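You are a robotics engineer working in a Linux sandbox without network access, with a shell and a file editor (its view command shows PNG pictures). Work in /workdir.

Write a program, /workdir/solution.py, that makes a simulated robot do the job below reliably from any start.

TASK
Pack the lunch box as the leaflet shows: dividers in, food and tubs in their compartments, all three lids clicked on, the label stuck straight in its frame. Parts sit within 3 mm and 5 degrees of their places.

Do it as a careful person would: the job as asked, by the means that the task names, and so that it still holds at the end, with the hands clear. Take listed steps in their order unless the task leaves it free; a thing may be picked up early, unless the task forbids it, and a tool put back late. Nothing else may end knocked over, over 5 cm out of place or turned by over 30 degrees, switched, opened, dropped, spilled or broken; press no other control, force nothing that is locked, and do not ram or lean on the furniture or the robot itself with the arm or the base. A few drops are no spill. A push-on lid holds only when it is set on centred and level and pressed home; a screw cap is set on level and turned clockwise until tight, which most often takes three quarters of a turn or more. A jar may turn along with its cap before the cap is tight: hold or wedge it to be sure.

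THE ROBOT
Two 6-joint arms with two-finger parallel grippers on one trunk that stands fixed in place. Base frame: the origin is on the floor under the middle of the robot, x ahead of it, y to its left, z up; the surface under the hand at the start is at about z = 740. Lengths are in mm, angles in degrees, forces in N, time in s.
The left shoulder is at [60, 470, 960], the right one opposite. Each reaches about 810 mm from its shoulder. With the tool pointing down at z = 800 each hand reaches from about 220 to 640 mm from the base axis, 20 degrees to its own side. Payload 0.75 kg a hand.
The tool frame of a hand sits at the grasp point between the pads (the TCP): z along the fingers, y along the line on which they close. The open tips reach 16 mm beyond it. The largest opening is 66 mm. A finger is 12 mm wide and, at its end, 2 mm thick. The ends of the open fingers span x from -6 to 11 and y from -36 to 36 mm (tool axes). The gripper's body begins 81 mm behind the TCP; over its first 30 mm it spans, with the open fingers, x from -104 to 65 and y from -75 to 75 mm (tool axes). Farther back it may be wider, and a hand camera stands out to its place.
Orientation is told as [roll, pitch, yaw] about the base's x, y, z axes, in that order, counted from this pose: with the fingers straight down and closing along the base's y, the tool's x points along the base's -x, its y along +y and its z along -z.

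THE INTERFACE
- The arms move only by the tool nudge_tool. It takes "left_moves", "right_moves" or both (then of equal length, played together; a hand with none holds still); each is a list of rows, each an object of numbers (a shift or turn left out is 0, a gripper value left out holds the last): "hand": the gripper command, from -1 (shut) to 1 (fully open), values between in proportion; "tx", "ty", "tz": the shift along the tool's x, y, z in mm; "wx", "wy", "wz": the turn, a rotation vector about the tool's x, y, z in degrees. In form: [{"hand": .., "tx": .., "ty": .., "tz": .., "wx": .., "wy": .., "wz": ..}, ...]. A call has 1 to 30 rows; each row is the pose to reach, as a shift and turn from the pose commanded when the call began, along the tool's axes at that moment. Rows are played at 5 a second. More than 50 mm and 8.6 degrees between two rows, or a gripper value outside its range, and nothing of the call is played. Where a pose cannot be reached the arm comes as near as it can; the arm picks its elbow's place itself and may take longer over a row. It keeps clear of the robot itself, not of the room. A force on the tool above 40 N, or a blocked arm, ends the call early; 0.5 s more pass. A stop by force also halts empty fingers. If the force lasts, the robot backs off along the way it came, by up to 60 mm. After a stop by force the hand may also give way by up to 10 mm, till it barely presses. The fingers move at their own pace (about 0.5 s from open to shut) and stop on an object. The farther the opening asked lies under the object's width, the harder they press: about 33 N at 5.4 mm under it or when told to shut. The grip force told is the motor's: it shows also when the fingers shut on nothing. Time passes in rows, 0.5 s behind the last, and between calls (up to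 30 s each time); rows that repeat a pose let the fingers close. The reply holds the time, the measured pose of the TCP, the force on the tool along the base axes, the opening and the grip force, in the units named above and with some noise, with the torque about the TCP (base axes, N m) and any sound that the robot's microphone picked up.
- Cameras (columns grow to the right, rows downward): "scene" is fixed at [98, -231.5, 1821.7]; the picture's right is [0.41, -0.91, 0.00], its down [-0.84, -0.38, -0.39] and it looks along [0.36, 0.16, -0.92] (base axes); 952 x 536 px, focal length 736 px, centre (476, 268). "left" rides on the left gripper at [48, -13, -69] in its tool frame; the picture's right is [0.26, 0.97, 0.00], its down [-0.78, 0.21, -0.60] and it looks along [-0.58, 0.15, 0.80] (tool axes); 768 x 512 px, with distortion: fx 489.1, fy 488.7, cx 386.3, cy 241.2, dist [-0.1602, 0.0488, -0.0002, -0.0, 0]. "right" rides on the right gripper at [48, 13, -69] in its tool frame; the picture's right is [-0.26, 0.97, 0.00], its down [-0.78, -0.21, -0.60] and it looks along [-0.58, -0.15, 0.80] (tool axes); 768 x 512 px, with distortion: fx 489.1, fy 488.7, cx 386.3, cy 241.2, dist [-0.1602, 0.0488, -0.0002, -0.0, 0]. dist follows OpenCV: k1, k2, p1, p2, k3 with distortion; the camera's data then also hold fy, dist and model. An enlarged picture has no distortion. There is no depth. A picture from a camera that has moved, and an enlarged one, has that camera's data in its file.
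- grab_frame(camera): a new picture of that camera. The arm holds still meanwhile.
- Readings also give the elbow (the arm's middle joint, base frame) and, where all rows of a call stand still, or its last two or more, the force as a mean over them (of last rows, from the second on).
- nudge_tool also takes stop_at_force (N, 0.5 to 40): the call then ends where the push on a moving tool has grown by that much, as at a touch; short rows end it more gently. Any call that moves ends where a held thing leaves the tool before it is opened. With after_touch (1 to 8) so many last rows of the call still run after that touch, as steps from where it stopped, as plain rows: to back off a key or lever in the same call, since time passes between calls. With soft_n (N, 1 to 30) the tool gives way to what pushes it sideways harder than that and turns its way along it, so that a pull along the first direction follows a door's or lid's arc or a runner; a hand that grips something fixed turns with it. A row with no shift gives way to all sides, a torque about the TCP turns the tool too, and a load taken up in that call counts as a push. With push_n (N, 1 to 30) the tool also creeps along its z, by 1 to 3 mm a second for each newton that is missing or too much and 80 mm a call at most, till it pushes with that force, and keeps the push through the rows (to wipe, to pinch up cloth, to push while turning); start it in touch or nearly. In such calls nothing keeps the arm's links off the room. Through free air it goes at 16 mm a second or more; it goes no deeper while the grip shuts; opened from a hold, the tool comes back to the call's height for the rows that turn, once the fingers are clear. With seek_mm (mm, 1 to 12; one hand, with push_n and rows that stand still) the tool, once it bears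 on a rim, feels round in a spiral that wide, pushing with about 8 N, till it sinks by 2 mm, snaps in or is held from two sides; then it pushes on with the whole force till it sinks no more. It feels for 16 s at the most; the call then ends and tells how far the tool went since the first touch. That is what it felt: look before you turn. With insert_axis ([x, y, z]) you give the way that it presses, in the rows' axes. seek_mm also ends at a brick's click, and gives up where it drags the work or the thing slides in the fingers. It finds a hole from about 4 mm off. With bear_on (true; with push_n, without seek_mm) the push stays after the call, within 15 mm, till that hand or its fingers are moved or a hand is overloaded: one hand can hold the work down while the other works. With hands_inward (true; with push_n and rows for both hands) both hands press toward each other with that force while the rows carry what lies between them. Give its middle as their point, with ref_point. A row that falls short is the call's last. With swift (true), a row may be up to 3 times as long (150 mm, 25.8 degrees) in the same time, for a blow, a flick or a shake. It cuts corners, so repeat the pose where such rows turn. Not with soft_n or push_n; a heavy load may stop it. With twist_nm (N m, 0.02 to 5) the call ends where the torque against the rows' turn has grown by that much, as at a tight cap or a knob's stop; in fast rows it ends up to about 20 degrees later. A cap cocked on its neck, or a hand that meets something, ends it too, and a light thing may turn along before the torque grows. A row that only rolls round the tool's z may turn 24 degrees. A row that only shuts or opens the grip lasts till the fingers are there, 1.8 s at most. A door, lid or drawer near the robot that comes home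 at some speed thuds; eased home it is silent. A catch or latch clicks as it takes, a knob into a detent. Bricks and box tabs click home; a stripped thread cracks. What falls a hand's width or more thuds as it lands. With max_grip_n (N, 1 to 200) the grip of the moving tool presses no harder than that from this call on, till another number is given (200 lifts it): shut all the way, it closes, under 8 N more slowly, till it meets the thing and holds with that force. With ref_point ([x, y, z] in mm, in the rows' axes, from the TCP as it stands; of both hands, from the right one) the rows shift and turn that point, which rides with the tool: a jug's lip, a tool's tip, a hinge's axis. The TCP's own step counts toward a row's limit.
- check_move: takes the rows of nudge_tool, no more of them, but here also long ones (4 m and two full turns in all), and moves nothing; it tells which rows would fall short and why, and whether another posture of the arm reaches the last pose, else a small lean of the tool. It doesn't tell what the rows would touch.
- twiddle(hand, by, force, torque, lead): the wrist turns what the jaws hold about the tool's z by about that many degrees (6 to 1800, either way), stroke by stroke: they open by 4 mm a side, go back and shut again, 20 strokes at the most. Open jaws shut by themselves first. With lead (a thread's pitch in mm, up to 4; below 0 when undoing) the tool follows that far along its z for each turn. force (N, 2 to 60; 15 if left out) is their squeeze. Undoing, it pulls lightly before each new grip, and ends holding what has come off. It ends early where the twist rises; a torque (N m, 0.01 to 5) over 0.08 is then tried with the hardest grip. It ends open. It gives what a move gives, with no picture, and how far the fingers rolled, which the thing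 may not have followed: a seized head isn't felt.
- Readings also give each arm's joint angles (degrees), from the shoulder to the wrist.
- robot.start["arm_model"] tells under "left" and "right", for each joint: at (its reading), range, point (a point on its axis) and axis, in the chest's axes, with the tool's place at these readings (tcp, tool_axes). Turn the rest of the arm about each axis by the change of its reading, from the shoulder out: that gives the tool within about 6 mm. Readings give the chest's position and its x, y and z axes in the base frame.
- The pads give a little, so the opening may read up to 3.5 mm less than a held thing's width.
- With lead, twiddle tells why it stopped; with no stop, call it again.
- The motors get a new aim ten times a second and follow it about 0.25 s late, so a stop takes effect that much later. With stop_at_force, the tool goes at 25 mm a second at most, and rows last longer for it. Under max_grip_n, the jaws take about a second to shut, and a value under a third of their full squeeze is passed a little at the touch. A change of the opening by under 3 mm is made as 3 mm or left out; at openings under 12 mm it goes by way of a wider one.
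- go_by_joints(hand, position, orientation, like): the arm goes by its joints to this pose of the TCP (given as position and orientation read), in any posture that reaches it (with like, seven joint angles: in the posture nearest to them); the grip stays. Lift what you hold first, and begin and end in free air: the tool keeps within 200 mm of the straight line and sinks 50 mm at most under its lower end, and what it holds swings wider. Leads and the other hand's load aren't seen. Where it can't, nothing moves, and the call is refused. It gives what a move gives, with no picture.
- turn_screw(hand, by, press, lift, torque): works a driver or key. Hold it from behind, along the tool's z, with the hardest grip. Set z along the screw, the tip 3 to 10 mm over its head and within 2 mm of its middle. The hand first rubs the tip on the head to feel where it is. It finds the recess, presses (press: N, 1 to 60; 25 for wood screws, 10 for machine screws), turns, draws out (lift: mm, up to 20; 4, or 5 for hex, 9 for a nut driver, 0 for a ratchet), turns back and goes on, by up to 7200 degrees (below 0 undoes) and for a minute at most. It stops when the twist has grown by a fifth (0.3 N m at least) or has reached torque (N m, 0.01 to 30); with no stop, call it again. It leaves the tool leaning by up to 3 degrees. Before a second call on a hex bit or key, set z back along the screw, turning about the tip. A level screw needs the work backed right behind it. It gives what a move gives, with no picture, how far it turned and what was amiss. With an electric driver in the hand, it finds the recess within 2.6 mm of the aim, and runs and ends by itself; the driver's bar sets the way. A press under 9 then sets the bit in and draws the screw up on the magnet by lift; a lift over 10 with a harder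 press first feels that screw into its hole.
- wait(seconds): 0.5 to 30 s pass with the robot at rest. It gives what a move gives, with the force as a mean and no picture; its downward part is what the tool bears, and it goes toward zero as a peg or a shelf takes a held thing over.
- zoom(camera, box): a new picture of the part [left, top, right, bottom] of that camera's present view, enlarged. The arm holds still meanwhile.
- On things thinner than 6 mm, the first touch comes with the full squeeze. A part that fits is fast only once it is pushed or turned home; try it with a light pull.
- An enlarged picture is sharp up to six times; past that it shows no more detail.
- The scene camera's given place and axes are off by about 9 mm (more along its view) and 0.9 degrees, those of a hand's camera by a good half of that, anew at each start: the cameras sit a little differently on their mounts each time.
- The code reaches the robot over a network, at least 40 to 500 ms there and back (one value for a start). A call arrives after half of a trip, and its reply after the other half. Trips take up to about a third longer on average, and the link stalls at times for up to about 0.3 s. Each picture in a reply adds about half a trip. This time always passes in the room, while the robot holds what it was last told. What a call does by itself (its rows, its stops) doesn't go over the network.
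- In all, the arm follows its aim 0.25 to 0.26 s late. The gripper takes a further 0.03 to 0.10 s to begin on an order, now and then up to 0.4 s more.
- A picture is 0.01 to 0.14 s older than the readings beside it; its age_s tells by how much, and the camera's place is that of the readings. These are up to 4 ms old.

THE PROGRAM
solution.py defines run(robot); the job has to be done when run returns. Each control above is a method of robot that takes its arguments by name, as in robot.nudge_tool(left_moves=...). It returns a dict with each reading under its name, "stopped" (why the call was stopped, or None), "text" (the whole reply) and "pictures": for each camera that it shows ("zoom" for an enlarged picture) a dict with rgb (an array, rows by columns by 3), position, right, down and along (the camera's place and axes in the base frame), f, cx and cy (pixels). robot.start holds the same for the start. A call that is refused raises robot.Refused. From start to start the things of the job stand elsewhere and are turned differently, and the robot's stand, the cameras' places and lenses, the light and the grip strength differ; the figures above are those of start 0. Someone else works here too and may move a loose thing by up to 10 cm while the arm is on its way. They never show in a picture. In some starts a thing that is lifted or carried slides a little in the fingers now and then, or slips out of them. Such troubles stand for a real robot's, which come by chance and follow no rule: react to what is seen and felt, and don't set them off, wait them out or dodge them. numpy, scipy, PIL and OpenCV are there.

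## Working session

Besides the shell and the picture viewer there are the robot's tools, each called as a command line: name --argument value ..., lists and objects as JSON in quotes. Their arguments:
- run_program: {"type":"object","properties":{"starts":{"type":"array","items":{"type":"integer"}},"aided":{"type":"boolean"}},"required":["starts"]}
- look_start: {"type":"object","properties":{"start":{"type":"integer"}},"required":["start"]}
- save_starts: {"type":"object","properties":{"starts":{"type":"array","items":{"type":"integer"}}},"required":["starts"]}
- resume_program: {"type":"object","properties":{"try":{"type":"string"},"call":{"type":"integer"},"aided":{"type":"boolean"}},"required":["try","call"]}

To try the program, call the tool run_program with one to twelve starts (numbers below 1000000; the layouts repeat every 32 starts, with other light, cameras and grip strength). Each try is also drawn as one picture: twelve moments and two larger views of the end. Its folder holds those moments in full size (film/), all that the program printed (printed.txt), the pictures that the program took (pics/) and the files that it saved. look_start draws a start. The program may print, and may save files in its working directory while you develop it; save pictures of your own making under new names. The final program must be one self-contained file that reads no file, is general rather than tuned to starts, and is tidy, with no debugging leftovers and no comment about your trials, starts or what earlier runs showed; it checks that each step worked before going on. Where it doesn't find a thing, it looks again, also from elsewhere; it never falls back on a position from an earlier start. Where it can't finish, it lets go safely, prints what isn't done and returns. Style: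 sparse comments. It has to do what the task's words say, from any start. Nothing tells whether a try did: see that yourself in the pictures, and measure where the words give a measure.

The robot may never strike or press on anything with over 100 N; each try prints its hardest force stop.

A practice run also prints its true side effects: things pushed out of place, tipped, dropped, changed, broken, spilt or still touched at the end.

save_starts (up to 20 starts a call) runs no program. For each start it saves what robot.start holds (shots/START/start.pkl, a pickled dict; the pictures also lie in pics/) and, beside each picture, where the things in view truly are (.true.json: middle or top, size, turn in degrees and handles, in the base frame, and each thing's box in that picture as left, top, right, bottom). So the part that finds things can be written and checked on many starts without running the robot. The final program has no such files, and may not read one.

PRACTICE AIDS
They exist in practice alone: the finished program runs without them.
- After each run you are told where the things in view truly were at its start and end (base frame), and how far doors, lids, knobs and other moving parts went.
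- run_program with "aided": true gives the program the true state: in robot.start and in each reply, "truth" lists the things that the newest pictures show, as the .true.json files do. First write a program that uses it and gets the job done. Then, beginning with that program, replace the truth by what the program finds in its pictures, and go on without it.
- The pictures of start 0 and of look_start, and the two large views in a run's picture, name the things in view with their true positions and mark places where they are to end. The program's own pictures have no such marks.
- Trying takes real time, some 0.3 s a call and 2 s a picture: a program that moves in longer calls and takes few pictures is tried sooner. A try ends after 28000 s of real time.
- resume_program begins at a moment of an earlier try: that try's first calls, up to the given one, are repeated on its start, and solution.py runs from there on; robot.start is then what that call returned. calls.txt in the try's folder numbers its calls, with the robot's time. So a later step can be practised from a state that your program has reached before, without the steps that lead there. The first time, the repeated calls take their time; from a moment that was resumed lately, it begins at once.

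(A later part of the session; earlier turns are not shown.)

```bash
cd /workdir && cat src/10_core.py src/20_arm.py
```

```text
"""Packs the lunch box: dividers, food, tubs, three lids and the label."""
import copy
import functools
import itertools

import cv2
import numpy as np
from scipy.ndimage import gaussian_filter1d, map_coordinates, maximum_filter1d

TABLE = 740.0
UP = np.array([0.0, 0.0, 1.0])
DOWNWARD = np.diag([-1.0, 1.0, -1.0])


class Failed(Exception):
    pass


class Stuck(Failed):
    """No hand gets at a thing."""


class Mishap(Failed):
    """A step went wrong in a way that a new look and a new try may mend."""


class OutOfReach(Mishap):
    def __init__(self, arm):
        super().__init__("the %s hand can't reach its place" % arm.side)


def unit(v):
    v = np.asarray(v, float)
    return v / (np.linalg.norm(v, axis=-1, keepdims=True) + 1e-12)


def norm(v):
    return float(np.linalg.norm(v))


def wrap(angle, period=360.0):
    return (angle + period / 2) % period - period / 2


def rot(vector):
    """Rotation matrix of a rotation vector in degrees."""
    return cv2.Rodrigues(np.radians(np.asarray(vector, float)))[0]


def rotvec(R):
    sine = np.array([R[2, 1] - R[1, 2], R[0, 2] - R[2, 0], R[1, 0] - R[0, 1]]) / 2
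    angle = np.arctan2(norm(sine), (np.trace(R) - 1) / 2)
    if angle > 3.0:
        return np.degrees(cv2.Rodrigues(np.ascontiguousarray(R))[0].ravel())
    return np.degrees(angle) * unit(sine)


def rx(angle):
    return rot([angle, 0, 0])


def ry(angle):
    return rot([0, angle, 0])


def rz(angle):
    return rot([0, 0, angle])


def bearing(v):
    return float(np.degrees(np.arctan2(v[1], v[0])))


def heading(angle):
    return np.array([np.cos(np.radians(angle)), np.sin(np.radians(angle)), 0.0])


class Pose:
    def __init__(self, p=(0, 0, 0), R=np.eye(3)):
        self.p, self.R = np.array(p, float), np.array(R, float)

    def __mul__(self, other):
        return Pose(self.p + self.R @ other.p, self.R @ other.R)

    def __call__(self, points):
        return np.asarray(points, float) @ self.R.T + self.p

    def inv(self):
        return Pose(-self.R.T @ self.p, self.R.T)

    def shifted(self, shift):
        return Pose(self.p + shift, self.R)

    def up(self, height):
        return self.shifted(UP * height)

    def nudged(self, x):
        """Shifted by x[:3] and turned about its own origin by x[3:], in the outer axes."""
        return Pose(self.p + x[:3], rot(x[3:6]) @ self.R)

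    def to(self, other):
        return np.r_[other.p - self.p, rotvec(other.R @ self.R.T)]

    def toward(self, other, part):
        return self.nudged(self.to(other) * part)

    @property
    def yaw(self):
        return bearing(self.R[:, 0])

    @property
    def tilt(self):
        return float(np.degrees(np.arccos(np.clip(self.R[2, 2], -1, 1))))


def standing(x, y, z, yaw=0.0):
    return Pose([x, y, z], rz(yaw))


def solve(residual, x, sigma, mean=None, scale=None, rounds=4):
    """Gauss-Newton with a Gaussian prior and, given a scale, Cauchy weights. Returns x and the data's information."""
    x = np.array(x, float)
    mean = np.zeros(len(x)) if mean is None else mean
    prior = 1 / np.asarray(sigma, float) ** 2
    for _ in range(rounds):
        r = residual(x)
        J = np.column_stack([(residual(x + step) - r) / 0.01 for step in 0.01 * np.eye(len(x))])
        dx = np.zeros(len(x))
        for _ in range(1 if scale is None else 4):
            w = np.ones(len(r)) if scale is None else 1 / (1 + ((r + J @ dx) / scale) ** 2)
            info = J.T @ (J * w[:, None])
            dx = -np.linalg.solve(info + np.diag(prior), J.T @ (w * r) + prior * (x - mean))
        x += dx
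        if np.abs(dx).max() < 0.02:
            break
    return x, info


# ---------------------------------------------------------------- pictures

def told_pose(picture):
    u, _, vt = np.linalg.svd(np.array([picture["right"], picture["down"], picture["along"]], float).T)
    return Pose(picture["position"], u @ vt)


class View:
    """A picture with the calibrated pose of its camera."""

    def __init__(self, picture, pose, white=(1, 1, 1)):
        self.pose, self.white = pose, np.array(white, float)
        rgb = picture["rgb"].astype(np.float32) / np.float32(white)
        # A clipped channel is no darker than the others.
        self.rgb = rgb + np.clip((picture["rgb"] - np.float32(244)) / 8, 0, 1) * (rgb.max(2, keepdims=True) - rgb)
        self.f = np.array([picture["f"], picture.get("fy", picture["f"])], float)
        self.centre = np.array([picture["cx"], picture["cy"]], float)
        self.dist = np.array(picture.get("dist", np.zeros(5)), float)
        self.size = np.array(self.rgb.shape[1::-1])
        self.grey = self.rgb.mean(2)
        self.hidden = np.zeros(self.grey.shape, bool)
        self.brightness = self.table_brightness()

    def table_brightness(self):
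        rgb = self.rgb[::4, ::4].reshape(-1, 3)
        level = rgb.mean(1)
        plain = (np.ptp(rgb, axis=1) < 0.15 * level) & (level > 0.5 * np.percentile(level, 85))
        return float(np.percentile(level[plain], 40)) if plain.sum() > 50 else float(np.percentile(level, 70))

    def hide(self, points, margin=3):
        """Marks what a convex body covers."""
        ahead = (points - self.pose.p) @ self.pose.R[:, 2] > 5
        if ahead.sum() > 2:
            hull = cv2.convexHull(np.int32(np.clip(np.round(self.project(points[ahead])), -9000, 9000)))
            cv2.fillConvexPoly(self.hidden.view(np.uint8), hull, 1)
            cv2.polylines(self.hidden.view(np.uint8), [hull], True, 1, int(2 * margin) + 1)

    def warp(self, r2):
        return 1 + r2 * (self.dist[0] + r2 * (self.dist[1] + r2 * self.dist[4]))

    def project(self, points, pose=None):
        pose = pose or self.pose
        local = (np.asarray(points, float) - pose.p) @ pose.R
        xy = local[..., :2] / np.maximum(local[..., 2:], 1.0)
        return xy * self.warp(np.minimum((xy ** 2).sum(-1, keepdims=True), 2.0)) * self.f + self.centre

    def rays(self, uv):
        seen = xy = (np.asarray(uv, float) - self.centre) / self.f
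        for _ in range(10):
            xy = seen / self.warp((xy ** 2).sum(-1, keepdims=True))
        return unit(np.concatenate([xy, np.ones_like(xy[..., :1])], -1) @ self.pose.R.T)

    def on_level(self, uv, z):
        rays = self.rays(uv)
        return self.pose.p + rays * (z - self.pose.p[2]) / np.minimum(rays[..., 2:], -0.05)

    def sample(self, image, uv, outside=np.nan):
        return map_coordinates(image, [uv[..., 1], uv[..., 0]], order=1, cval=outside)

    def shows(self, points, margin=3):
        uv = self.project(points)
        inside = ((uv >= margin) & (uv < self.size - 1 - margin)).all(-1)
        col, row = np.moveaxis(np.clip(np.round(uv), 0, self.size - 1).astype(int), -1, 0)
        return inside & ~self.hidden[row, col]

    def pixels_per_mm(self, point):
        return self.f[0] / max((point - self.pose.p) @ self.pose.R[:, 2], 20.0)

    def ridges(self, width, point, rest=0.0):
        """A copy that shows what is brighter than its ground and, near a point, narrower than this, and a share of the rest."""
        view, size = copy.copy(self), 2 * int(width * self.pixels_per_mm(point) / 2) + 1
        smooth = cv2.GaussianBlur(self.rgb, (0, 0), 0.8) + 10
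        ground = cv2.morphologyEx(smooth, cv2.MORPH_OPEN, cv2.getStructuringElement(cv2.MORPH_ELLIPSE, (size, size)))
        view.rgb, view.brightness = np.log(smooth / ground) + rest * np.log(ground), 0.3
        view.grey = view.rgb.mean(2)
        return view

    def flat(self, image, centre, half, z, step):
        """The image as seen from above on the level z; rows run along x, columns along y."""
        xs, ys = (c + np.arange(-h, h + step / 2, step) for c, h in zip(centre, np.broadcast_to(half, 2)))
        grid = np.stack(np.broadcast_arrays(xs[:, None], ys[None], z), -1)
        blur = step * self.pixels_per_mm(grid[len(xs) // 2, len(ys) // 2]) / 2.5
        if blur > 0.6:
            image = cv2.GaussianBlur(image, (0, 0), blur)
        top = cv2.remap(image, self.project(grid).astype(np.float32), None, cv2.INTER_LINEAR,
                        borderMode=cv2.BORDER_REPLICATE)
        return top, self.shows(grid, 1), grid

    def edges(self, image, outline, reach, least, pose=None):
        """Where the image falls, going outward, within reach pixels of each point of an outline."""
        points, outward, along = outline
        uv = self.project(points, pose)
        tangent = unit(self.project(points + 0.3 * along, pose) - uv)
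        normal = tangent[:, ::-1] * [1, -1]
        normal *= np.where(((self.project(points + 0.3 * outward, pose) - uv) * normal).sum(1) < 0, -1, 1)[:, None]
        offsets = np.arange(-reach - 3, reach + 3.01, 0.5)
        line = uv[:, None] + offsets[None, :, None] * normal[:, None]
        profile = self.sample(image, line)
        unseen = np.isnan(profile) | (self.sample(self.hidden.view(np.uint8), line, 1) > 0)
        fall = -2 * gaussian_filter1d(np.nan_to_num(profile), 1.5, axis=1, order=1)
        unseen = maximum_filter1d(unseen, 11, axis=1)
        fall[unseen] = 0
        peak = (fall > np.roll(fall, 1, 1)) & (fall >= np.roll(fall, -1, 1)) & (np.abs(offsets) <= reach)
        best = np.clip((fall * peak * (1 - 0.5 * (offsets / (reach + 1)) ** 2)).argmax(1), 1, len(offsets) - 2)
        k = np.arange(len(best))
        a, b, c = fall[k, best - 1], fall[k, best], fall[k, best + 1]
        found = peak[k, best] & (b > least) & (a > 0) & (c > 0)
        offset = offsets[best] + np.clip(0.25 * (a - c) / np.minimum(a - 2 * b + c, -1e-9), -0.5, 0.5)
        return found, uv + offset[:, None] * normal, normal, ~unseen[:, len(offsets) // 2]


def segment(start, end, outward, step):
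    start, end = np.array(start, float), np.array(end, float)
    n = max(2, int(norm(end - start) / step) + 1)
    return np.stack([np.linspace(start, end, n), np.tile(outward, (n, 1)), np.tile(unit(end - start), (n, 1))])


def joined(parts):
    return np.concatenate(list(parts), 1)


def rectangle(a, b, z, corner, step):
    return joined([segment([corner - a, s * b, z], [a - corner, s * b, z], [0, s, 0], step) for s in (1, -1)]
                  + [segment([s * a, corner - b, z], [s * a, b - corner, z], [s, 0, 0], step) for s in (1, -1)])


def frame_marks(a, b, z, corner=2, step=2):
    """Both edges of a bright line round a rectangle."""
    inner = rectangle(a - 2.4, b - 2.4, z, corner, step)
    inner[1] *= -1
    return joined([rectangle(a, b, z, corner, step), inner])


def circle(radius, z, n=60):
    outward = np.array([heading(a) for a in np.arange(n) * 360 / n])
    return np.stack([outward * radius + UP * z, outward, np.cross(UP, outward)])


def placed(pose, outline):
    return np.stack([pose(outline[0]), outline[1] @ pose.R.T, outline[2] @ pose.R.T])


def fit_edges(parts, sigma, reaches, x=None, slack=0.6):
    """Fits parameters so that outlines meet the edges in pictures.

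    Each part is (view, image, least step, outline as a function of the parameters). Returns the parameters,
    their information, how many points lie on an edge and how many are in sight.
    """
    x = np.zeros(len(sigma)) if x is None else x
    info, hits, in_sight = np.zeros((len(x), len(x))), 0, 0
    for reach in reaches:
        marks = [view.edges(image, outline(x), reach, least) for view, image, least, outline in parts]
        scale = max(slack, reach / 5)

        def residual(y):
            return np.concatenate([((part[0].project(part[3](y)[0][ok]) - uv[ok]) * normal[ok]).sum(1)
                                   for part, (ok, uv, normal, _) in zip(parts, marks)]) / scale

        in_sight = sum(int(mark[3].sum()) for mark in marks)
        if sum(mark[0].sum() for mark in marks) < 4:
            return x, 0 * info, 0, in_sight
        x, info = solve(residual, x, sigma, scale=1.0, rounds=2)
        hits = int((np.abs(residual(x)) < 2).sum())
    return x, info, hits, in_sight


# ---------------------------------------------------------------- arms

JOINTS = [0, 1, 3, 4, 5, 6]
# Half the play that friction leaves between a joint and its command, in degrees.
PLAY = np.array([0.27, 0.7, 0.48, 0.08, 0.18, 0.38])
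# The share of it that a joint has to be led by while the others move too.
LEAD = np.array([0.9, 1.0, 0.72, 1.0, 1.0, 1.0])
# The joints' stiffness in N m a degree.
STIFFNESS = np.array([0.75, 4.6, 4.0, 0.4, 0.65, 0.3])
READY = np.array([-15.0, -25.0, 113.0, 0.0, 92.0, 0.0])
ASIDE = READY - [40, 0, 0, 0, 0, 0]
OPENING = 66.0


class Arm:
    """One arm. Poses are true ones unless called told; joint angles are as read."""

    def __init__(self, robot, side):
        self.robot, self.side = robot, side
        model = robot.start["arm_model"][side]
        points = np.array(model["point"], float)
        self.sense = 1 if model["axis"][0][2] > 0 else -1
        self.shoulder = points[1] + np.round(robot.start["chest position"])
        self.upper, self.fore = norm(points[3] - points[1]), norm(points[5] - points[3])
        self.hand = norm(model["tcp"] - points[5])
        elbow = points[3] - points[1]
        self.crook = np.degrees(np.arctan2(elbow @ heading(self.sense * model["at"][0]), elbow[2])) - model["at"][1]
        self.limits = np.array(model["range"], float)[JOINTS]
        self.offset = self.calibrated = np.zeros(6)
        self.base = Pose()
        self.snaps = 0
        self.read(robot.start)
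        self.command = self.sent = self.q.copy()
        self.told_mount = self.told(self.q).inv() * told_pose(robot.start["pictures"][side])
        self.mount = self.told_mount
        self.play = PLAY.copy()
        self.white = np.ones(3)
        self.gap = OPENING

    def told(self, q):
        swing = rz(self.sense * q[0])
        fore = swing @ ry(q[1] + q[2])
        R = fore @ rz(self.sense * q[3]) @ ry(q[4]) @ rz(self.sense * q[5])
        upper = swing @ ry(q[1] + self.crook)
        return Pose(self.shoulder + self.upper * upper[:, 2] + self.fore * fore[:, 2] + self.hand * R[:, 2], R)

    def told_joints(self, pose, near):
        """The joint angles nearest to near, and by how far the wrist stays inside the arm's reach."""
        wrist = pose.p - self.hand * pose.R[:, 2] - self.shoulder
        span = norm(wrist)
        spare = self.upper + self.fore - span
        span = np.clip(span, 50, self.upper + self.fore - 0.01)
        lift = np.degrees(np.arccos((self.upper ** 2 + span ** 2 - self.fore ** 2) / (2 * self.upper * span)))
        bend = np.degrees(np.arccos((span ** 2 - self.upper ** 2 - self.fore ** 2) / (2 * self.upper * self.fore)))
        swing = bearing(wrist)
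        shoulder = np.degrees(np.arctan2(norm(wrist[:2]), wrist[2])) - lift - self.crook
        elbow = bend + self.crook
        M = (rz(swing) @ ry(shoulder + elbow)).T @ pose.R
        options = []
        for s in (1, -1):
            roll = bearing(s * M[:2, 2])
            pitch = s * np.degrees(np.arccos(np.clip(M[2, 2], -1, 1)))
            spin = bearing(((rz(roll) @ ry(pitch)).T @ M)[:, 0])
            options.append(np.array([self.sense * swing, shoulder, elbow, self.sense * roll, pitch, self.sense * spin]))
        return min(options, key=lambda q: abs(wrap(q[3] - near[3]))), spare

    def forward(self, q):
        return self.base * self.told(q + self.offset)

    def joints(self, pose, near=None, spare=8.0, margin=4.0):
        """Joint angles for a pose, or None where it is out of reach."""
        q, left = self.told_joints(self.base.inv() * pose, np.zeros(6) if near is None else near)
        q = q - self.offset
        inside = (q > self.limits[:, 0] + margin) & (q < self.limits[:, 1] - margin)
        return q if left >= spare and inside.all() else None

    def read(self, reply):
        roll, pitch, yaw = reply[self.side + "_orientation"]
        pose = Pose(reply[self.side + "_position"], rz(yaw) @ ry(pitch) @ rx(roll) @ DOWNWARD)
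        angles = np.array(reply[self.side + "_joint angles"], float)[JOINTS]
        self.q = self.told_joints(pose, angles)[0] if abs(angles[4]) > 8 else angles
        self.width = reply[self.side + "_width"]
        self.force = np.array(reply[self.side + "_ft_force"], float)
        self.snaps += "snap" in str(reply.get("heard"))
        self.reply = reply

    @property
    def pose(self):
        return self.forward(self.q)

    def play_at(self, q):
        """The shoulder's friction grows with its load."""
        wrist = self.upper * np.sin(np.radians(q[1] + self.crook)) + self.fore * np.sin(np.radians(q[1] + q[2]))
        return self.play * [1, 0.2 + 0.8 * abs(wrist) / 450, 1, 1, 1, 1]

    def send(self, commands, gap=None, **options):
        """Plays joint commands as rows. Returns whether all were played."""
        if gap is not None:
            self.gap = gap
        steps, last = [], self.command
        for command in commands:
            change = self.told(last).to(self.told(command))
            n = int(max(norm(change[:3]) / 45, norm(change[3:]) / 8)) + 1
            steps += [last + (command - last) * k / n for k in range(1, n + 1)]
            last = command
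        over = next((k for k, q in enumerate(steps) if q[4] * self.command[4] < 0), None)
        if over is None:
            return self.play_rows(steps, gap, options)
        bent = [k for k, q in enumerate(steps) if abs(q[4]) > 8]
        before = max([k for k in bent if k < over], default=-1)
        after = min([k for k in bent if k >= over], default=len(steps) - 1)
        return (self.play_rows(steps[:before + 1], gap, options) and self.flip_wrist(steps[before + 1:after + 1])
                and self.send(steps[after + 1:], gap, **options))

    def flip_wrist(self, steps):
        """Passes the stretched wrist, where rows don't say which way it shall bend."""
        q, pose = steps[-1], self.told(steps[-1])
        M = pose.R @ DOWNWARD
        angles = np.degrees([np.arctan2(M[2, 1], M[2, 2]), -np.arcsin(M[2, 0]), np.arctan2(M[1, 0], M[0, 0])])
        try:
            self.read(self.robot.go_by_joints(hand=self.side, position=pose.p.tolist(), orientation=angles.tolist(),
                                              like=np.insert(q, 2, 0.0).tolist()))
        except self.robot.Refused:
            self.play_rows(steps, None, {})
        done = not self.reply["stopped"] and np.abs(self.q - q).max() < 20
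        self.command = q.copy() if done else self.q.copy()
        return done

    def play_rows(self, steps, gap, options):
        for first in range(0, len(steps), 30):
            base, rows = self.told(self.command).inv(), []
            for command in steps[first:first + 30]:
                step = base * self.told(command)
                row = dict(zip(("tx", "ty", "tz", "wx", "wy", "wz"), map(float, np.r_[step.p, rotvec(step.R)])))
                rows.append(row if gap is None else dict(row, hand=float(np.clip(2 * gap / OPENING - 1, -1, 1))))
            reply = self.robot.nudge_tool(**{self.side + "_moves": rows}, **options)
            self.read(reply)
            if reply["stopped"] or "out of reach" in reply["text"]:
                self.command = self.q.copy()
                return False
            self.command = self.sent = steps[first:first + 30][-1].copy()
        return True

    def track(self, path, gap=None, free=True, **options):
        """Follows joint angles, leading each joint by its play. In free air the lead is checked against the readings."""
        lead, last, commands = self.command - self.q, self.q, []
        lead = np.clip(lead, -self.play_at(last), self.play_at(last))
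        for q in path:
            lead = lead + (np.sign(q - last) * LEAD * self.play_at(q) - lead) * np.minimum(1, np.abs(q - last) / 0.06)
            commands.append(q + lead)
            last = q
        start = self.q
        done = self.send(commands, gap, **options)
        if done and free:
            play, lag = self.play_at(self.q), self.command - self.q
            sliding = (np.abs(self.q - start) > 0.1) & (np.abs(lead) > 0.9 * LEAD * play)
            self.command = self.q + np.where(sliding, (lag + lead) / 2, np.clip(lag, -1.2 * play, 1.2 * play))
        return done

    def line(self, goal, speed=120.0, near=None):
        """Joint angles along a straight line, from here or from the posture near, easing in and out."""
        path, near = [], self.q if near is None else near
        start = self.forward(near)
        change = start.to(goal)
        for part in eased(max(norm(change[:3]) / speed, norm(change[3:]) / (speed / 4))):
            near = self.joints(start.nudged(change * part), near, 0.5 if part > 0.999 else -3.0, 0.0)
            if near is None:
                raise OutOfReach(self)
            path.append(near)
        return path

    def go(self, *goals, speed=120.0, gap=None, **options):
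        path = []
        for goal in goals:
            path += self.line(goal, speed, path[-1] if path else None)
        return self.track(path, gap, **options)

    def arc(self, start, end, lift=0.0):
        """Joint angles along a way by the joints, on which the shoulder lifts by some degrees."""
        seconds = max(norm(self.forward(start).p - self.forward(end).p) / 200, np.abs(end - start).max() / 38, lift / 8)
        hump = lift * np.array([0, -1, 0, 0, 1, 0])
        return [start + (end - start) * part + hump * np.sin(np.pi * min(part, 1)) ** 0.6 for part in eased(seconds)]

    def swing(self, q, gap=None):
        return self.track(self.arc(self.q, q), gap)

    def settle(self, goal, within=0.8, point=(0, 0, 0), height=1.2, turn=0.8, patience=10):
        """Corrects in free air until a point of the tool is where the goal has it; the demands ease with each try.

        Joints that have arrived are left in the middle of their play, where they keep still.
        """
        target = self.joints(goal, self.q, 0.5, 0.0)
        if target is None:
            raise OutOfReach(self)
        stuck = np.zeros(6)
        for k in range(patience + 9):
            start, play, at = self.q, self.play_at(self.q), self.pose(point)
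            error, slack = goal(point) - at, 1 + 0.07 * k + 0.2 * max(0, k - patience)
            if max(norm(error[:2]) / within, abs(error[2]) / height, norm(self.pose.to(goal)[3:]) / turn) <= slack:
                return
            J = np.column_stack([(self.forward(start + step)(point) - at) / 0.01 for step in 0.01 * np.eye(6)])
            miss = target - start
            miss[3:] *= np.abs(miss[3:]) > 0.6 * turn
            rest = error - J @ miss
            miss[:3] += np.linalg.solve(J[:, :3].T @ J[:, :3] + 2 * np.eye(3), J[:, :3].T @ rest)
            effect = np.linalg.norm(J * np.array([1 / within, 1 / within, 1 / height])[:, None], axis=0)
            sense = np.sign(miss) * (np.abs(miss) * np.maximum(effect, 1 / turn) > 0.4)
            lead = np.maximum(sense * (self.command - start) + 0.25 * play * (stuck == sense), 0.6 * play)
            if not self.send([start + 0.8 * miss * np.abs(sense) + sense * np.minimum(lead, 2.2 * play)]):
                raise Mishap("the %s hand was stopped" % self.side)
            stuck = sense * (sense * (self.q - start) < 0.3 * np.abs(miss))

    def rest(self, goal, within, point, height, turn, patience):
        """Settles and lets the joints go slack, unless that keeps moving the tool off again."""
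        for attempt in range(4):
            self.settle(goal, within, point, height, turn, patience)
            before = self.pose(point)
            if attempt < 3:
                self.relax()
            error = goal(point) - self.pose(point)
            if norm(self.pose(point) - before) < 1 or max(norm(error[:2]) / within, abs(error[2]) / height) < 1.5:
                return

    def pressing(self, q, point, force):
        """The command under which a point of the tool, held up in the posture q, pushes straight down with this force."""
        lever = np.array([self.forward(q)(point)[2] - self.forward(q + step)(point)[2] for step in 0.01 * np.eye(6)])
        lever = np.degrees(lever / 0.01) / 1000
        return q + force * lever / STIFFNESS + self.play_at(q) * np.clip(lever / 0.03, -1, 1)

    def feel_play(self):
        """Measures the joints' play by moving them to and fro."""
        home, lags = self.command.copy(), []
        for sense in (1, -1, 1):
            goal = home + sense * 2.0 * np.array([1, -1, 1, 1, -1, 1])
            self.send([self.command + (goal - self.command) * part for part in np.linspace(0.1, 1, 10)])
            lags.append(self.command - self.q)
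        first = (lags[0] + lags[2]) / 2
        felt = np.abs(first - lags[1]) / 2 / (self.play_at(self.q) / self.play)
        self.play = np.clip((felt + PLAY) / 2, 0.6 * PLAY, 1.3 * PLAY)
        self.command = self.command - (first + lags[1]) / 2

    def set_gap(self, gap, force=200.0, slack=True):
        """Opens or shuts the fingers. Unless its joints go slack first, the arm creeps on toward its command."""
        if slack:
            self.relax()
        self.send([self.command], gap, max_grip_n=force)
        return self.width

    def relax(self):
        self.send([self.q.copy()])

    def picture(self):
        picture = self.robot.grab_frame(camera=self.side)["pictures"][self.side]
        if abs(self.q[4]) > 8:
            self.q = self.told_joints(told_pose(picture) * self.told_mount.inv(), self.q)[0]
        return picture


def eased(seconds):
    """Parts of a way, one a row, for a move that would take this long at its top speed."""
    if seconds <= 0.2:
        return np.array([1.0]) if seconds < 0.05 else np.array([0.7, 1.0])
    ramp = [0.3, 0.65] if seconds > 0.6 else [0.5]
    tail = [0.7, 0.42, 0.2, 0.07] if seconds > 0.6 else [0.5, 0.15]
    steps = np.array(ramp + [1.0] * max(0, int(np.ceil(5 * seconds - sum(ramp) - sum(tail)))) + tail)
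    return np.cumsum(steps) / steps.sum()
```

```bash
cd /workdir && cat src/30_calib.py src/50_plan.py
```

```text
# ---------------------------------------------------------------- calibration

BOX = np.array([123.0, 88.5, 50.0])
# The middle and half size of the part of the table that the box stands on.
BOX_AREA = np.array([355.0, -150.0, TABLE + BOX[2]]), np.array([170.0, 230.0, 0.0])
RIM = rectangle(BOX[0], BOX[1], BOX[2], 12, 4)
RIM_LINE = frame_marks(BOX[0] - 0.3, BOX[1] - 0.3, BOX[2], 12, 4)


def finger_outline():
    """The edges of the open fingers' last 30 mm that the hand's camera sees against the room, in tool axes."""
    parts, y = [], OPENING / 2
    for s in (-1, 1):
        parts.append(segment([-2.15, s * (y + 0.27), 14], [-11.27, s * (y + 2.71), -12], [-1, 0, 0], 2))
        parts.append(segment([0, s * (y + 0.08), 16], [5, s * (y + 0.08), 16.42], [0, 0, 1], 1))
        parts.append(segment([8.88, s * (y + 2.39), 14], [14.18, s * (y + 13.9), -12], [0.3, s, 0], 2))
    return joined(parts)


def signed_distance(mask):
    mask = mask.astype(np.uint8)
    return cv2.distanceTransform(1 - mask, cv2.DIST_L2, 5) - cv2.distanceTransform(mask, cv2.DIST_L2, 5)


def dark_mask(view):
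    level = cv2.blur(view.rgb.max(2), (3, 3))
    return cv2.dilate((level < 0.27 * np.percentile(level, 80)).astype(np.uint8), np.ones((5, 5))) > 0


def best_shifts(view, image, outline, reach, turn, count=1):
    """The poses of the camera that best lay an outline on the picture's edges, by trying all."""
    smooth = cv2.GaussianBlur(image, (0, 0), 3.5)
    clear = cv2.erode((~view.hidden).astype(np.uint8), np.ones((11, 11)), borderValue=0)
    clear[[0, -1]] = clear[:, [0, -1]] = 0
    grad = [cv2.Sobel(smooth, cv2.CV_32F, 1 - k, k) * clear for k in (0, 1)]
    cap = np.percentile(np.hypot(*grad), 98.5)
    shifts = np.array(list(itertools.product(np.arange(-reach, reach + 1, 4), repeat=2)))
    found = []
    for roll, ahead in itertools.product(np.arange(-turn, turn + 0.1, 1.5), np.array([-1.5, 0, 1.5]) * turn):
        pose = view.pose * Pose([0, 0, ahead], rz(roll))
        uv = view.project(outline[0], pose)
        normal = view.edges(image, outline, 1, 0, pose)[2]
        col, row = np.moveaxis(np.clip(np.round(uv + shifts[:, None]), 0, view.size - 1).astype(int), -1, 0)
        score = np.clip(-grad[0][row, col] * normal[:, 0] - grad[1][row, col] * normal[:, 1], -cap / 2, cap).sum(1)
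        du, dv = np.degrees(shifts[score.argmax()] / view.f)
        found.append((score.max(), pose * Pose(R=rot([dv, -du, 0]))))
    return [pose for _, pose in sorted(found, key=lambda entry: -entry[0])[:count]]


def fit_camera(view, image, outline, least, reaches, sigma):
    """The camera's pose from known edges: pose, information, points on an edge, points in sight."""
    start = view.pose
    x, info, hits, in_sight = fit_edges(
        [(view, image, least, lambda y: placed(start * start.nudged(y).inv(), outline))], sigma, reaches)
    return start.nudged(x), info, hits, in_sight


def rim_outline(box, eye):
    """The rim's outer edge, less the sides that are seen from outside and so have no clear edge."""
    rim = placed(box, RIM)
    return rim[:, ((eye - rim[0]) * rim[1]).sum(1) < 0]


def softened(info, shift, turn):
    """A square root of a pose's information, given that the pose itself is only known so well."""
    floor = np.diag(np.repeat([shift, turn], 3) ** 2)
    return np.linalg.cholesky(np.linalg.inv(np.linalg.inv(info + 1e-6 * np.eye(6)) + floor)).T


def table_tint(view, box):
    """The camera's colour cast, from the grey table round the box."""
    points = box(joined(rectangle(BOX[0] + d, BOX[1] + d, 0, 0, 4) for d in (20, 35, 50, 70))[0])
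    uv = view.project(points[view.shows(points)])
    colours = np.column_stack([view.sample(view.rgb[..., k], uv) for k in range(3)])
    colours = colours[(colours.max(1) > 0.45 * np.percentile(colours.max(1), 75)) & (colours.min(1) < 245)]
    tints = colours / colours.mean(1, keepdims=True)
    tint = np.median(tints, 0)
    for _ in range(4):
        distance = np.abs(tints - tint).max(1)
        tint = np.median(tints[distance <= np.percentile(distance, 50)], 0)
    return tint * view.white / np.mean(tint * view.white)


def sight_rim(view, box, reach=0, turn=0.0):
    """Where the camera is if the box stands as given: pose and information, or None."""
    outline, start, best = rim_outline(box, view.pose.p), view.pose, (0, None)
    for guess in best_shifts(view, view.grey, outline, reach, turn, 4) if reach else [start]:
        view.pose = guess
        view.pose = fit_camera(view, view.grey, outline, 3, (12, 6), [6, 6, 6, 1.2, 1.2, 1.2])[0]
        pose, info, hits, in_sight = fit_camera(view, view.grey, outline, 3, (4, 2), [15, 15, 15, 3, 3, 3])
        if hits > max(35, 0.75 * in_sight, best[0]):
            best = (hits, (pose, info))
    view.pose = start
    return best[1]


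class Calibration:
    """The arms' errors and the box's pose, from pictures of the box's rim and of the fingers."""
    # For each arm: joint offsets, shift and tilt of its base, shift and turn of its camera.
    ARM_SIGMA = [1.5, 0.4, 0.4, 3, 2, 3] + [1.5, 2, 1.2, 0.3, 0.5] + [6, 6, 6, 0.7, 0.7, 0.7]

    def __init__(self, arms, box):
        self.arms, self.box = arms, box
        self.first_box = box
        self.x = np.zeros(37)
        self.sightings, self.mounts, self.tints = {}, {}, {}

    @staticmethod
    def parts(arm, x):
        return x[:6], Pose(arm.shoulder + x[6:9], rot([*x[9:11], 0])) * Pose(-arm.shoulder), arm.told_mount.nudged(x[11:])

    def apply(self, x):
        for arm, part in zip(self.arms, (x[:17], x[17:34])):
            arm.calibrated, arm.base, arm.mount = self.parts(arm, part)
            arm.offset = arm.calibrated
        self.box = self.first_box.nudged(np.r_[x[34:36], 0, 0, 0, x[36]])

    def errors(self, x):
        self.apply(x)
        errors = []
        for (arm, _), (q, seen, axes, weight) in self.sightings.items():
            error = seen.to(self.box.inv() * arm.forward(q) * arm.mount)
            errors.append(weight @ np.r_[axes @ error[:3], axes @ error[3:]])
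        return np.array(errors + [weight @ seen.to(arm.mount) for arm, (seen, weight) in self.mounts.items()])

    def update(self):
        self.x = solve(lambda x: self.errors(x).ravel(), self.x, 2 * self.ARM_SIGMA + [20, 20, 2], scale=3.0)[0]
        self.apply(self.x)

    def see_fingers(self, arm, pictures):
        """The fingers are what is large and stays dark in all pictures. Returns whether they are made out."""
        view, outline = View(pictures[0], arm.told_mount), finger_outline()
        level = np.max([picture["rgb"].max(2) for picture in pictures], 0).astype(np.float32)
        cut, sigma = 0.55 * np.percentile(level, 80), [6, 6, 6, 0.7, 0.7, 0.7]
        _, labels, sizes, _ = cv2.connectedComponentsWithStats(np.uint8(cv2.blur(level, (3, 3)) < cut))
        distance, fits = signed_distance((labels > 0) & (sizes[labels, cv2.CC_STAT_AREA] > 5000)), []
        for shift in itertools.product((0, -12, 12), repeat=3):
            x = np.r_[shift, 0, 0, 0]
            for scale in (10.0, 3.0):
                x = solve(lambda y: view.sample(distance, view.project(outline[0], arm.told_mount.nudged(y)), 0) / scale,
                          x, sigma, scale=1.0, rounds=8)[0]
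            view.pose = arm.told_mount.nudged(x)
            fits.append(fit_camera(view, -np.minimum(level, 1.25 * cut), outline, 4, (5, 3, 2), sigma))
            if fits[-1][2] > 0.9 * outline.shape[1]:
                break
        pose, info, hits, _ = max(fits, key=lambda fit: fit[2])
        self.mounts[arm] = (pose, softened(info, 0.1, 0.07))
        return hits > 0.7 * outline.shape[1]

    def see_box(self, arm, key, q, picture, reach, turn):
        view = View(picture, arm.forward(q) * arm.mount)
        view.hidden = dark_mask(view)
        seen = sight_rim(view, self.box, reach, turn)
        self.sightings.pop((arm, key), None)
        if seen:
            self.tints[arm, key] = table_tint(View(picture, seen[0]), self.box)
            self.sightings[arm, key] = (q, self.box.inv() * seen[0], self.box.R, softened(4 * seen[1], 0.25, 0.08))

    def fit(self, arm, shots):
        """Returns how many of the pictures agree with the result."""
        if not self.see_fingers(arm, [picture for _, picture in shots]):
            return 0
        self.update()
        for reach, turn in ((108, 7.5), (40, 3.0), (0, 0)):
            for key, (q, picture) in enumerate(shots):
                self.see_box(arm, key, q, picture, reach, turn)
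            self.update()
        tints = sorted((tint for key, tint in self.tints.items() if key[0] is arm), key=lambda tint: tint[0] / tint[2])
        arm.white = tints[len(tints) // 3] if tints else arm.white
        errors = np.linalg.norm(self.errors(self.x), axis=1)
        return sum(key[0] is arm and error < 12 for key, error in zip(self.sightings, errors))

    def stations(self, arm, count):
        """Postures that show the box and between them tell most about the arm."""
        def camera(q, x):
            offset, base, mount = self.parts(arm, x)
            return base * arm.told(q + offset) * mount

        options, target = [], self.box.p + UP * 40
        outward = bearing(target - arm.shoulder)
        for turn, pitch, roll, distance in itertools.product((-120, -80, -40, 0, 40, 80, 120), (-35, -15, 5, 25),
                                                             (-22, 0, 22), (230, 300, 380, 450)):
            R = rz(outward + turn) @ ry(pitch) @ rx(roll) @ DOWNWARD
            sight = R @ arm.told_mount.R @ unit([0, -0.2, 1])
            tool = Pose(target - distance * sight - R @ arm.told_mount.p, R)
            q = arm.joints(tool, None, 20, 12)
            if q is None or q[4] < 25 or tool.p[2] < TABLE + 150 or tool.p[0] > self.box.p[0] + 90:
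                continue
            if sight[2] > -0.56 or norm(tool.p[:2] - arm.shoulder[:2]) < 200:
                continue
            eye = camera(q, np.zeros(17))
            J = np.column_stack([eye.to(camera(q, step)) / 0.01 for step in 0.01 * np.eye(17)])
            options.append((q, J * np.repeat([1, 4], 3)[:, None] * 230 / distance))
        info, chosen = np.diag(1 / np.square(self.ARM_SIGMA)), []
        for _ in range(min(count, len(options))):
            best = max(range(len(options)), key=lambda k: np.linalg.slogdet(info + options[k][1].T @ options[k][1])[1])
            q, J = options.pop(best)
            info += J.T @ J
            chosen.append(q)
        return sorted(chosen, key=lambda q: q[5])

    def run(self, arm, count=7):
        shots = []
        for q in self.stations(arm, count):
            arm.swing(q, gap=OPENING)
            if not shots:
                arm.feel_play()
            arm.relax()
            picture = arm.picture()
            shots.append((arm.q, picture))
        return self.fit(arm, shots) >= count - 2


def find_box(view):
    """The box in a wide view: an evenly bright rectangle of its size with darker ground all round."""
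    step = 3.0
    top, seen, grid = view.flat(view.grey, (430, -100), (330, 480), TABLE + BOX[2], step)
    top = np.log(top + 5)
    ground = np.median(top[seen & (top > np.percentile(top[seen], 45))])
    rough = np.abs(top - cv2.medianBlur(top, 5))
    top = np.clip(top - ground, -0.1, 0.45)
    offsets = np.stack(np.meshgrid(*[np.arange(-76, 77) * step] * 2, 0, indexing="ij"), -1)[:, :, 0]
    best, sight = (-np.inf, None), view.pose.p - BOX_AREA[0]
    for yaw in range(-135, 45, 3):
        # Seen from the side, the box's foot lies nearer than its rim.
        beyond = np.array([(np.abs((offsets - depth * sight / sight[2]) @ rz(yaw))[..., :2] - BOX[:2]).max(-1)
                           for depth in np.linspace(0, BOX[2], 6)])
        inner, band, outer = (np.float32(m / m.sum()) for m in
                              (beyond.max(0) < -20, np.abs(beyond[0] + 4.5) < 4.5, np.abs(beyond.min(0) - 11.5) < 8.5))
        score = cv2.filter2D(top, -1, (inner + band) / 2 - outer) - 12 * cv2.filter2D(rough, -1, inner)
        if score.max() > best[0]:
            best = (score.max(), standing(*grid.reshape(-1, 3)[score.argmax(), :2], TABLE, yaw))
    return best[1] if best[0] > 0.05 else None


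# ---------------------------------------------------------------- room and grasps

PAD = np.array([3.0, 0.0, 11.0])
HAND_BODY = [((-32, 28), (-75, 75), (-105, -81)), ((-45, 40), (-45, 45), (-215, -105)), ((38, 62), (-25, 25), (-84, -60)),
             ((-104, -45), (-24, 24), (-135, -97))]


def finger(gap, side, depths):
    return np.vstack([block(np.linspace(-1.45 - 0.35 * t, 8.47 + 0.2 * t, 4),
                            side * (gap / 2 + np.array([0.094 * t, 1.5 + 0.44 * min(t, 58)])), [16 - t]) for t in depths])


@functools.lru_cache(64)
def hand_points(gap):
    """Points on the hand's surface, in tool axes."""
    depths = np.r_[0:48:1.5, 48:98:7]
    body = [block(*(np.linspace(a, b, int((b - a) / 25) + 2) for a, b in part)) for part in HAND_BODY]
    return np.vstack([finger(gap, 1, depths), finger(gap, -1, depths)] + body)


def arm_parts(arm, q):
    """The arm as convex bodies."""
    tool, q = arm.forward(q), q + arm.offset
    elbow = arm.shoulder + arm.upper * (rz(arm.sense * q[0]) @ ry(q[1] + arm.crook))[:, 2]
    cube = block(*[(-38, 38)] * 3)
    return ([tool(finger(arm.width, side, np.arange(0, 98, 4))) for side in (1, -1)]
            + [tool(np.vstack([block((-15, 0, 21), side * (arm.width / 2 + np.array([0.08 * (16 - z), 16, 31])), [z])
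                               for z in (-30, -55, -81)])) for side in (1, -1)]
            + [tool(block(*part)) for part in HAND_BODY]
            + [np.vstack([elbow + cube, end + cube]) for end in (arm.shoulder, tool([0, 0, -arm.hand]))])


class Solid:
    """A block that stands on the origin of its pose; corner rounds its upright edges and bevel its level ones."""

    def __init__(self, pose, a, b, height, corner=0.0, bevel=0.0):
        self.pose, self.half = pose * Pose([0, 0, height / 2]), np.array([a, b, height / 2])
        self.corner, self.bevel = corner, bevel

    def distance(self, points):
        d = np.abs((points - self.pose.p) @ self.pose.R) - self.half + [self.corner, self.corner, self.bevel]
        out = np.maximum(d, 0)
        flat = np.hypot(out[..., 0], out[..., 1]) + np.minimum(d[..., :2].max(-1), 0) - self.corner + self.bevel
        return np.hypot(np.maximum(flat, 0), out[..., 2]) + np.minimum(np.maximum(flat, d[..., 2]), 0) - self.bevel

    def corners(self):
        return self.pose(block(*[(-h, h) for h in self.half]))


PLATFORM = Solid(standing(-124, 0, 0), 300, 650, 862)


def solid_of(kind, pose):
    return Solid(pose, *kind.half, kind.height, kind.corner, 11.0 * (kind.rough > 1.5))


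def walls(pose, a, b, height, thickness):
    return ([Solid(pose * Pose([s * (a - thickness / 2), 0, 0]), thickness / 2, b, height) for s in (1, -1)]
            + [Solid(pose * Pose([0, s * (b - thickness / 2), 0]), a, thickness / 2, height) for s in (1, -1)])


def clearance(poses, points, solids, most=30.0):
    """For each pose, how near its points come to any of the solids."""
    cloud = np.array([pose(points) for pose in poses])
    least = np.full(len(poses), most)
    for solid in solids:
        extent = np.abs(solid.pose.R) @ solid.half + most
        low = cloud[..., 2].min(0) < solid.pose.p[2] + extent[2]
        if low.any():
            near = (np.abs(cloud[:, low, :2] - solid.pose.p[:2]) < extent[:2]).all(-1).any(1)
            least[near] = np.minimum(least[near], solid.distance(cloud[near][:, low]).min(1))
    return least


@functools.lru_cache(None)
def grasps(kind):
    """Tool poses in the thing's axes, each as (cost, on taking it, once it hangs in the fingers)."""
    spots, rolls, pitches = [(0, 0, 0, 0), (1.5, 0, 3, 0), (4, 0, 5.5, 0)], [0], range(-40, 41, 10)
    upright = kind in (LONG, SHORT)
    if kind in (TUB_LID, CAPPED_TUB, RADISH, SAUCE):
        spots, pitches = spots[:1 if kind.rough > 1 else 3], [*pitches, -35, 35, -45, 45]
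    elif upright:
        spots = [(abs(x) / 25, x, 0, 0) for x in ((0, -40, 40) if kind is LONG else (-24, 24))]
        rolls, pitches = [0, -4, 4, -8, 8, -13, 13, -18, 18, -24, 24, -30, 30], range(-30, 31, 10)
    elif kind is BIG_LID:
        spots, pitches = [(0, x, 0, 90) for x in HANDLES], range(-30, 31, 10)
    elif kind.rough > 1.5:
        rolls, pitches = [0, -12, 12, -20, 20, -23, 23] if kind.round else [0, -6, 6], [*pitches, -5, 5]
    options = []
    for (cost, x, z, yaw), pitch, roll in itertools.product(spots, pitches, rolls):
        if abs(roll) * z > 100:
            continue
        rise = abs(roll) / (5 if upright else 9) + min(abs(pitch) / 14, 2.1) * (kind is TUB_LID)
        taking = standing(x, 0, kind.hold + z + rise, yaw) * Pose(R=rx(roll) @ ry(pitch) @ DOWNWARD) * Pose(-PAD)
        hanging = standing(x, 0, kind.hold) * Pose(R=ry(pitch) @ DOWNWARD) * Pose(-PAD) if upright else taking
        cost += (pitch / 15) ** 2 + abs(pitch) / 20 + abs(roll) * (1 if upright else (1 + z) / 8)
        options.append((cost, taking, hanging))
    return sorted(options, key=lambda entry: entry[0])


def turns(kind, pose):
    return [pose * Pose(R=rz(angle)) for angle in range(0, 360, 15 if kind.round else 180)]


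def reach_cost(arm, tool, rise):
    """What speaks against a posture, and its joint angles; None where the tool can't be there and rise from it."""
    span = max(norm(tool.up(z)([0, 0, -arm.hand]) - arm.shoulder) for z in (0, rise))
    spare = arm.upper + arm.fore - span
    q = arm.joints(tool, None, 4, np.array([8, 1, 8, 8, 8, 8])) if 4 < spare < 385 else None
    if q is None or q[4] < 10:
        return None
    stretch = max(0, 14 - spare) ** 2 / 8 + max(0, 30 - spare) ** 2 / 120 + max(0, 70 - spare) / 25
    return stretch + max(0, 16 - q[4]) / 4 + (q[5] / 140) ** 4 + (q[3] / 60) ** 2, q


def stances(arm, poses, grasp, points, solids, soft):
    """The poses of a thing at which this grasp is possible, as (cost, pose, joint angles)."""
    options = [(pose, reach_cost(arm, pose * grasp, TABLE + 65 - pose.p[2])) for pose in poses]
    options = [(pose, *found) for pose, found in options if found]
    if not options:
        return []
    tools = [pose * grasp for pose, _, _ in options]
    room, far = clearance(tools, points, solids, 8.0), clearance(tools, points, soft, 15.0)
    return [(cost + 0.5 * max(0, 5 - r) ** 2 + (15 - f) / 10, pose, q)
            for (pose, cost, q), r, f in zip(options, room, far) if r > -0.7]


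class Plan:
    """One arm takes a thing and sets it down at the pose end. The tool's poses are in the thing's axes."""

    def __init__(self, cost, arm, taking, hanging, end, gap):
        self.cost, self.arm, self.taking, self.hanging, self.end, self.gap = cost, arm, taking, hanging, end, gap


def grip_width(kind):
    """The opening at which the fingers touch a thing."""
    return 14.0 if kind is BIG_LID else min(2 * kind.half[1], kind.width + 3.5 - (kind.rough > 1.5))


def best_plan(arms, kind, start, end, solids, soft, margins=(7, 4.5), dislike=None):
    """The cheapest way to bring a thing from start to end; margins are the fingers' play on each side as they take it."""
    best, narrow = None, hand_points(min(OPENING, grip_width(kind) + 2))
    near = norm(start.p - end.p) < 15
    for (cost, taking, hanging), arm in itertools.product(grasps(kind), arms):
        if best and cost > best.cost:
            break
        ends = [entry for entry in stances(arm, turns(kind, end), hanging, narrow, solids, soft)
                if not best or cost + entry[0] < best.cost]
        lean = 180 - hanging.tilt
        for extra, margin in enumerate(margins if ends else ()):
            gap = min(OPENING, grip_width(kind) + 2 * margin)
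            low = max(0, 3.2 - taking(hand_points(gap))[:, 2].min())
            starts = stances(arm, turns(kind, start), taking, np.vstack([hand_points(gap), narrow]), solids, soft)
            for (a, first, p), (b, last, q) in itertools.product(starts, ends):
                total = cost + 1.5 * extra + 2 * low ** 2 + a + b + abs(p[5] - q[5]) / 120 * (1 + lean / 8)
                total += (dislike(arm, q) if dislike else 0) + 4 * (near and abs(p[5] - q[5]) > 12)
                if not best or total < best.cost:
                    turn = start.inv() * first
                    total += 3 * (kind in (CROQUETTE, RIB) and abs(wrap(last.yaw - turn.yaw - end.yaw)) > 90)
                    if not best or total < best.cost:
                        best = Plan(total, arm, turn * taking, turn * hanging, last * turn.inv(), gap)
            if starts and not low and min(entry[0] for entry in starts) < 1.5:
                break
    return best


def rolling_plan(arms, kind, start, foot, solids, soft):
    """Rolls a round thing on its spot until its foot points down, or as far that way as a hand can."""
    best, gap = None, grip_width(kind) + 16
    points = np.vstack([hand_points(gap), hand_points(grip_width(kind))])
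    starts = [standing(*start.p, bearing(foot) + turn) for turn in (0, -15, 15)]

    def options(arm, flip, poses, sense, height):
        for pitch in (0, 15, 25, 33, 40, 46, 52):
            grasp = Pose(UP * height, ry(sense * pitch) @ rz(flip) @ DOWNWARD) * Pose(-PAD)
            if grasp(points[points[:, 2] < -30])[:, 2].min() > 16:
                yield from ((*entry, grasp) for entry in stances(arm, poses, grasp, points, solids, soft))

    def lean(way):
        return np.degrees(np.arccos(np.clip(-way[2], -1, 1)))

    for arm, flip in itertools.product(arms, (0, 180)):
        for (a, first, p, taking), (b, last, q, hanging) in itertools.product(
                options(arm, flip, starts, -1, kind.hold), options(arm, flip, turns(kind, start), 1, kind.half[0])):
            rest = lean((last * hanging).R @ (first * taking).R.T @ foot)
            cost = a + b + np.abs(p - q).max() / 60 + rest / 2
            if rest < max(28, lean(foot) - 60) and (not best or cost < best.cost):
                turn = start.inv() * first
                best = Plan(cost, arm, turn * taking, turn * hanging, last * turn.inv(), gap)
    return best
```

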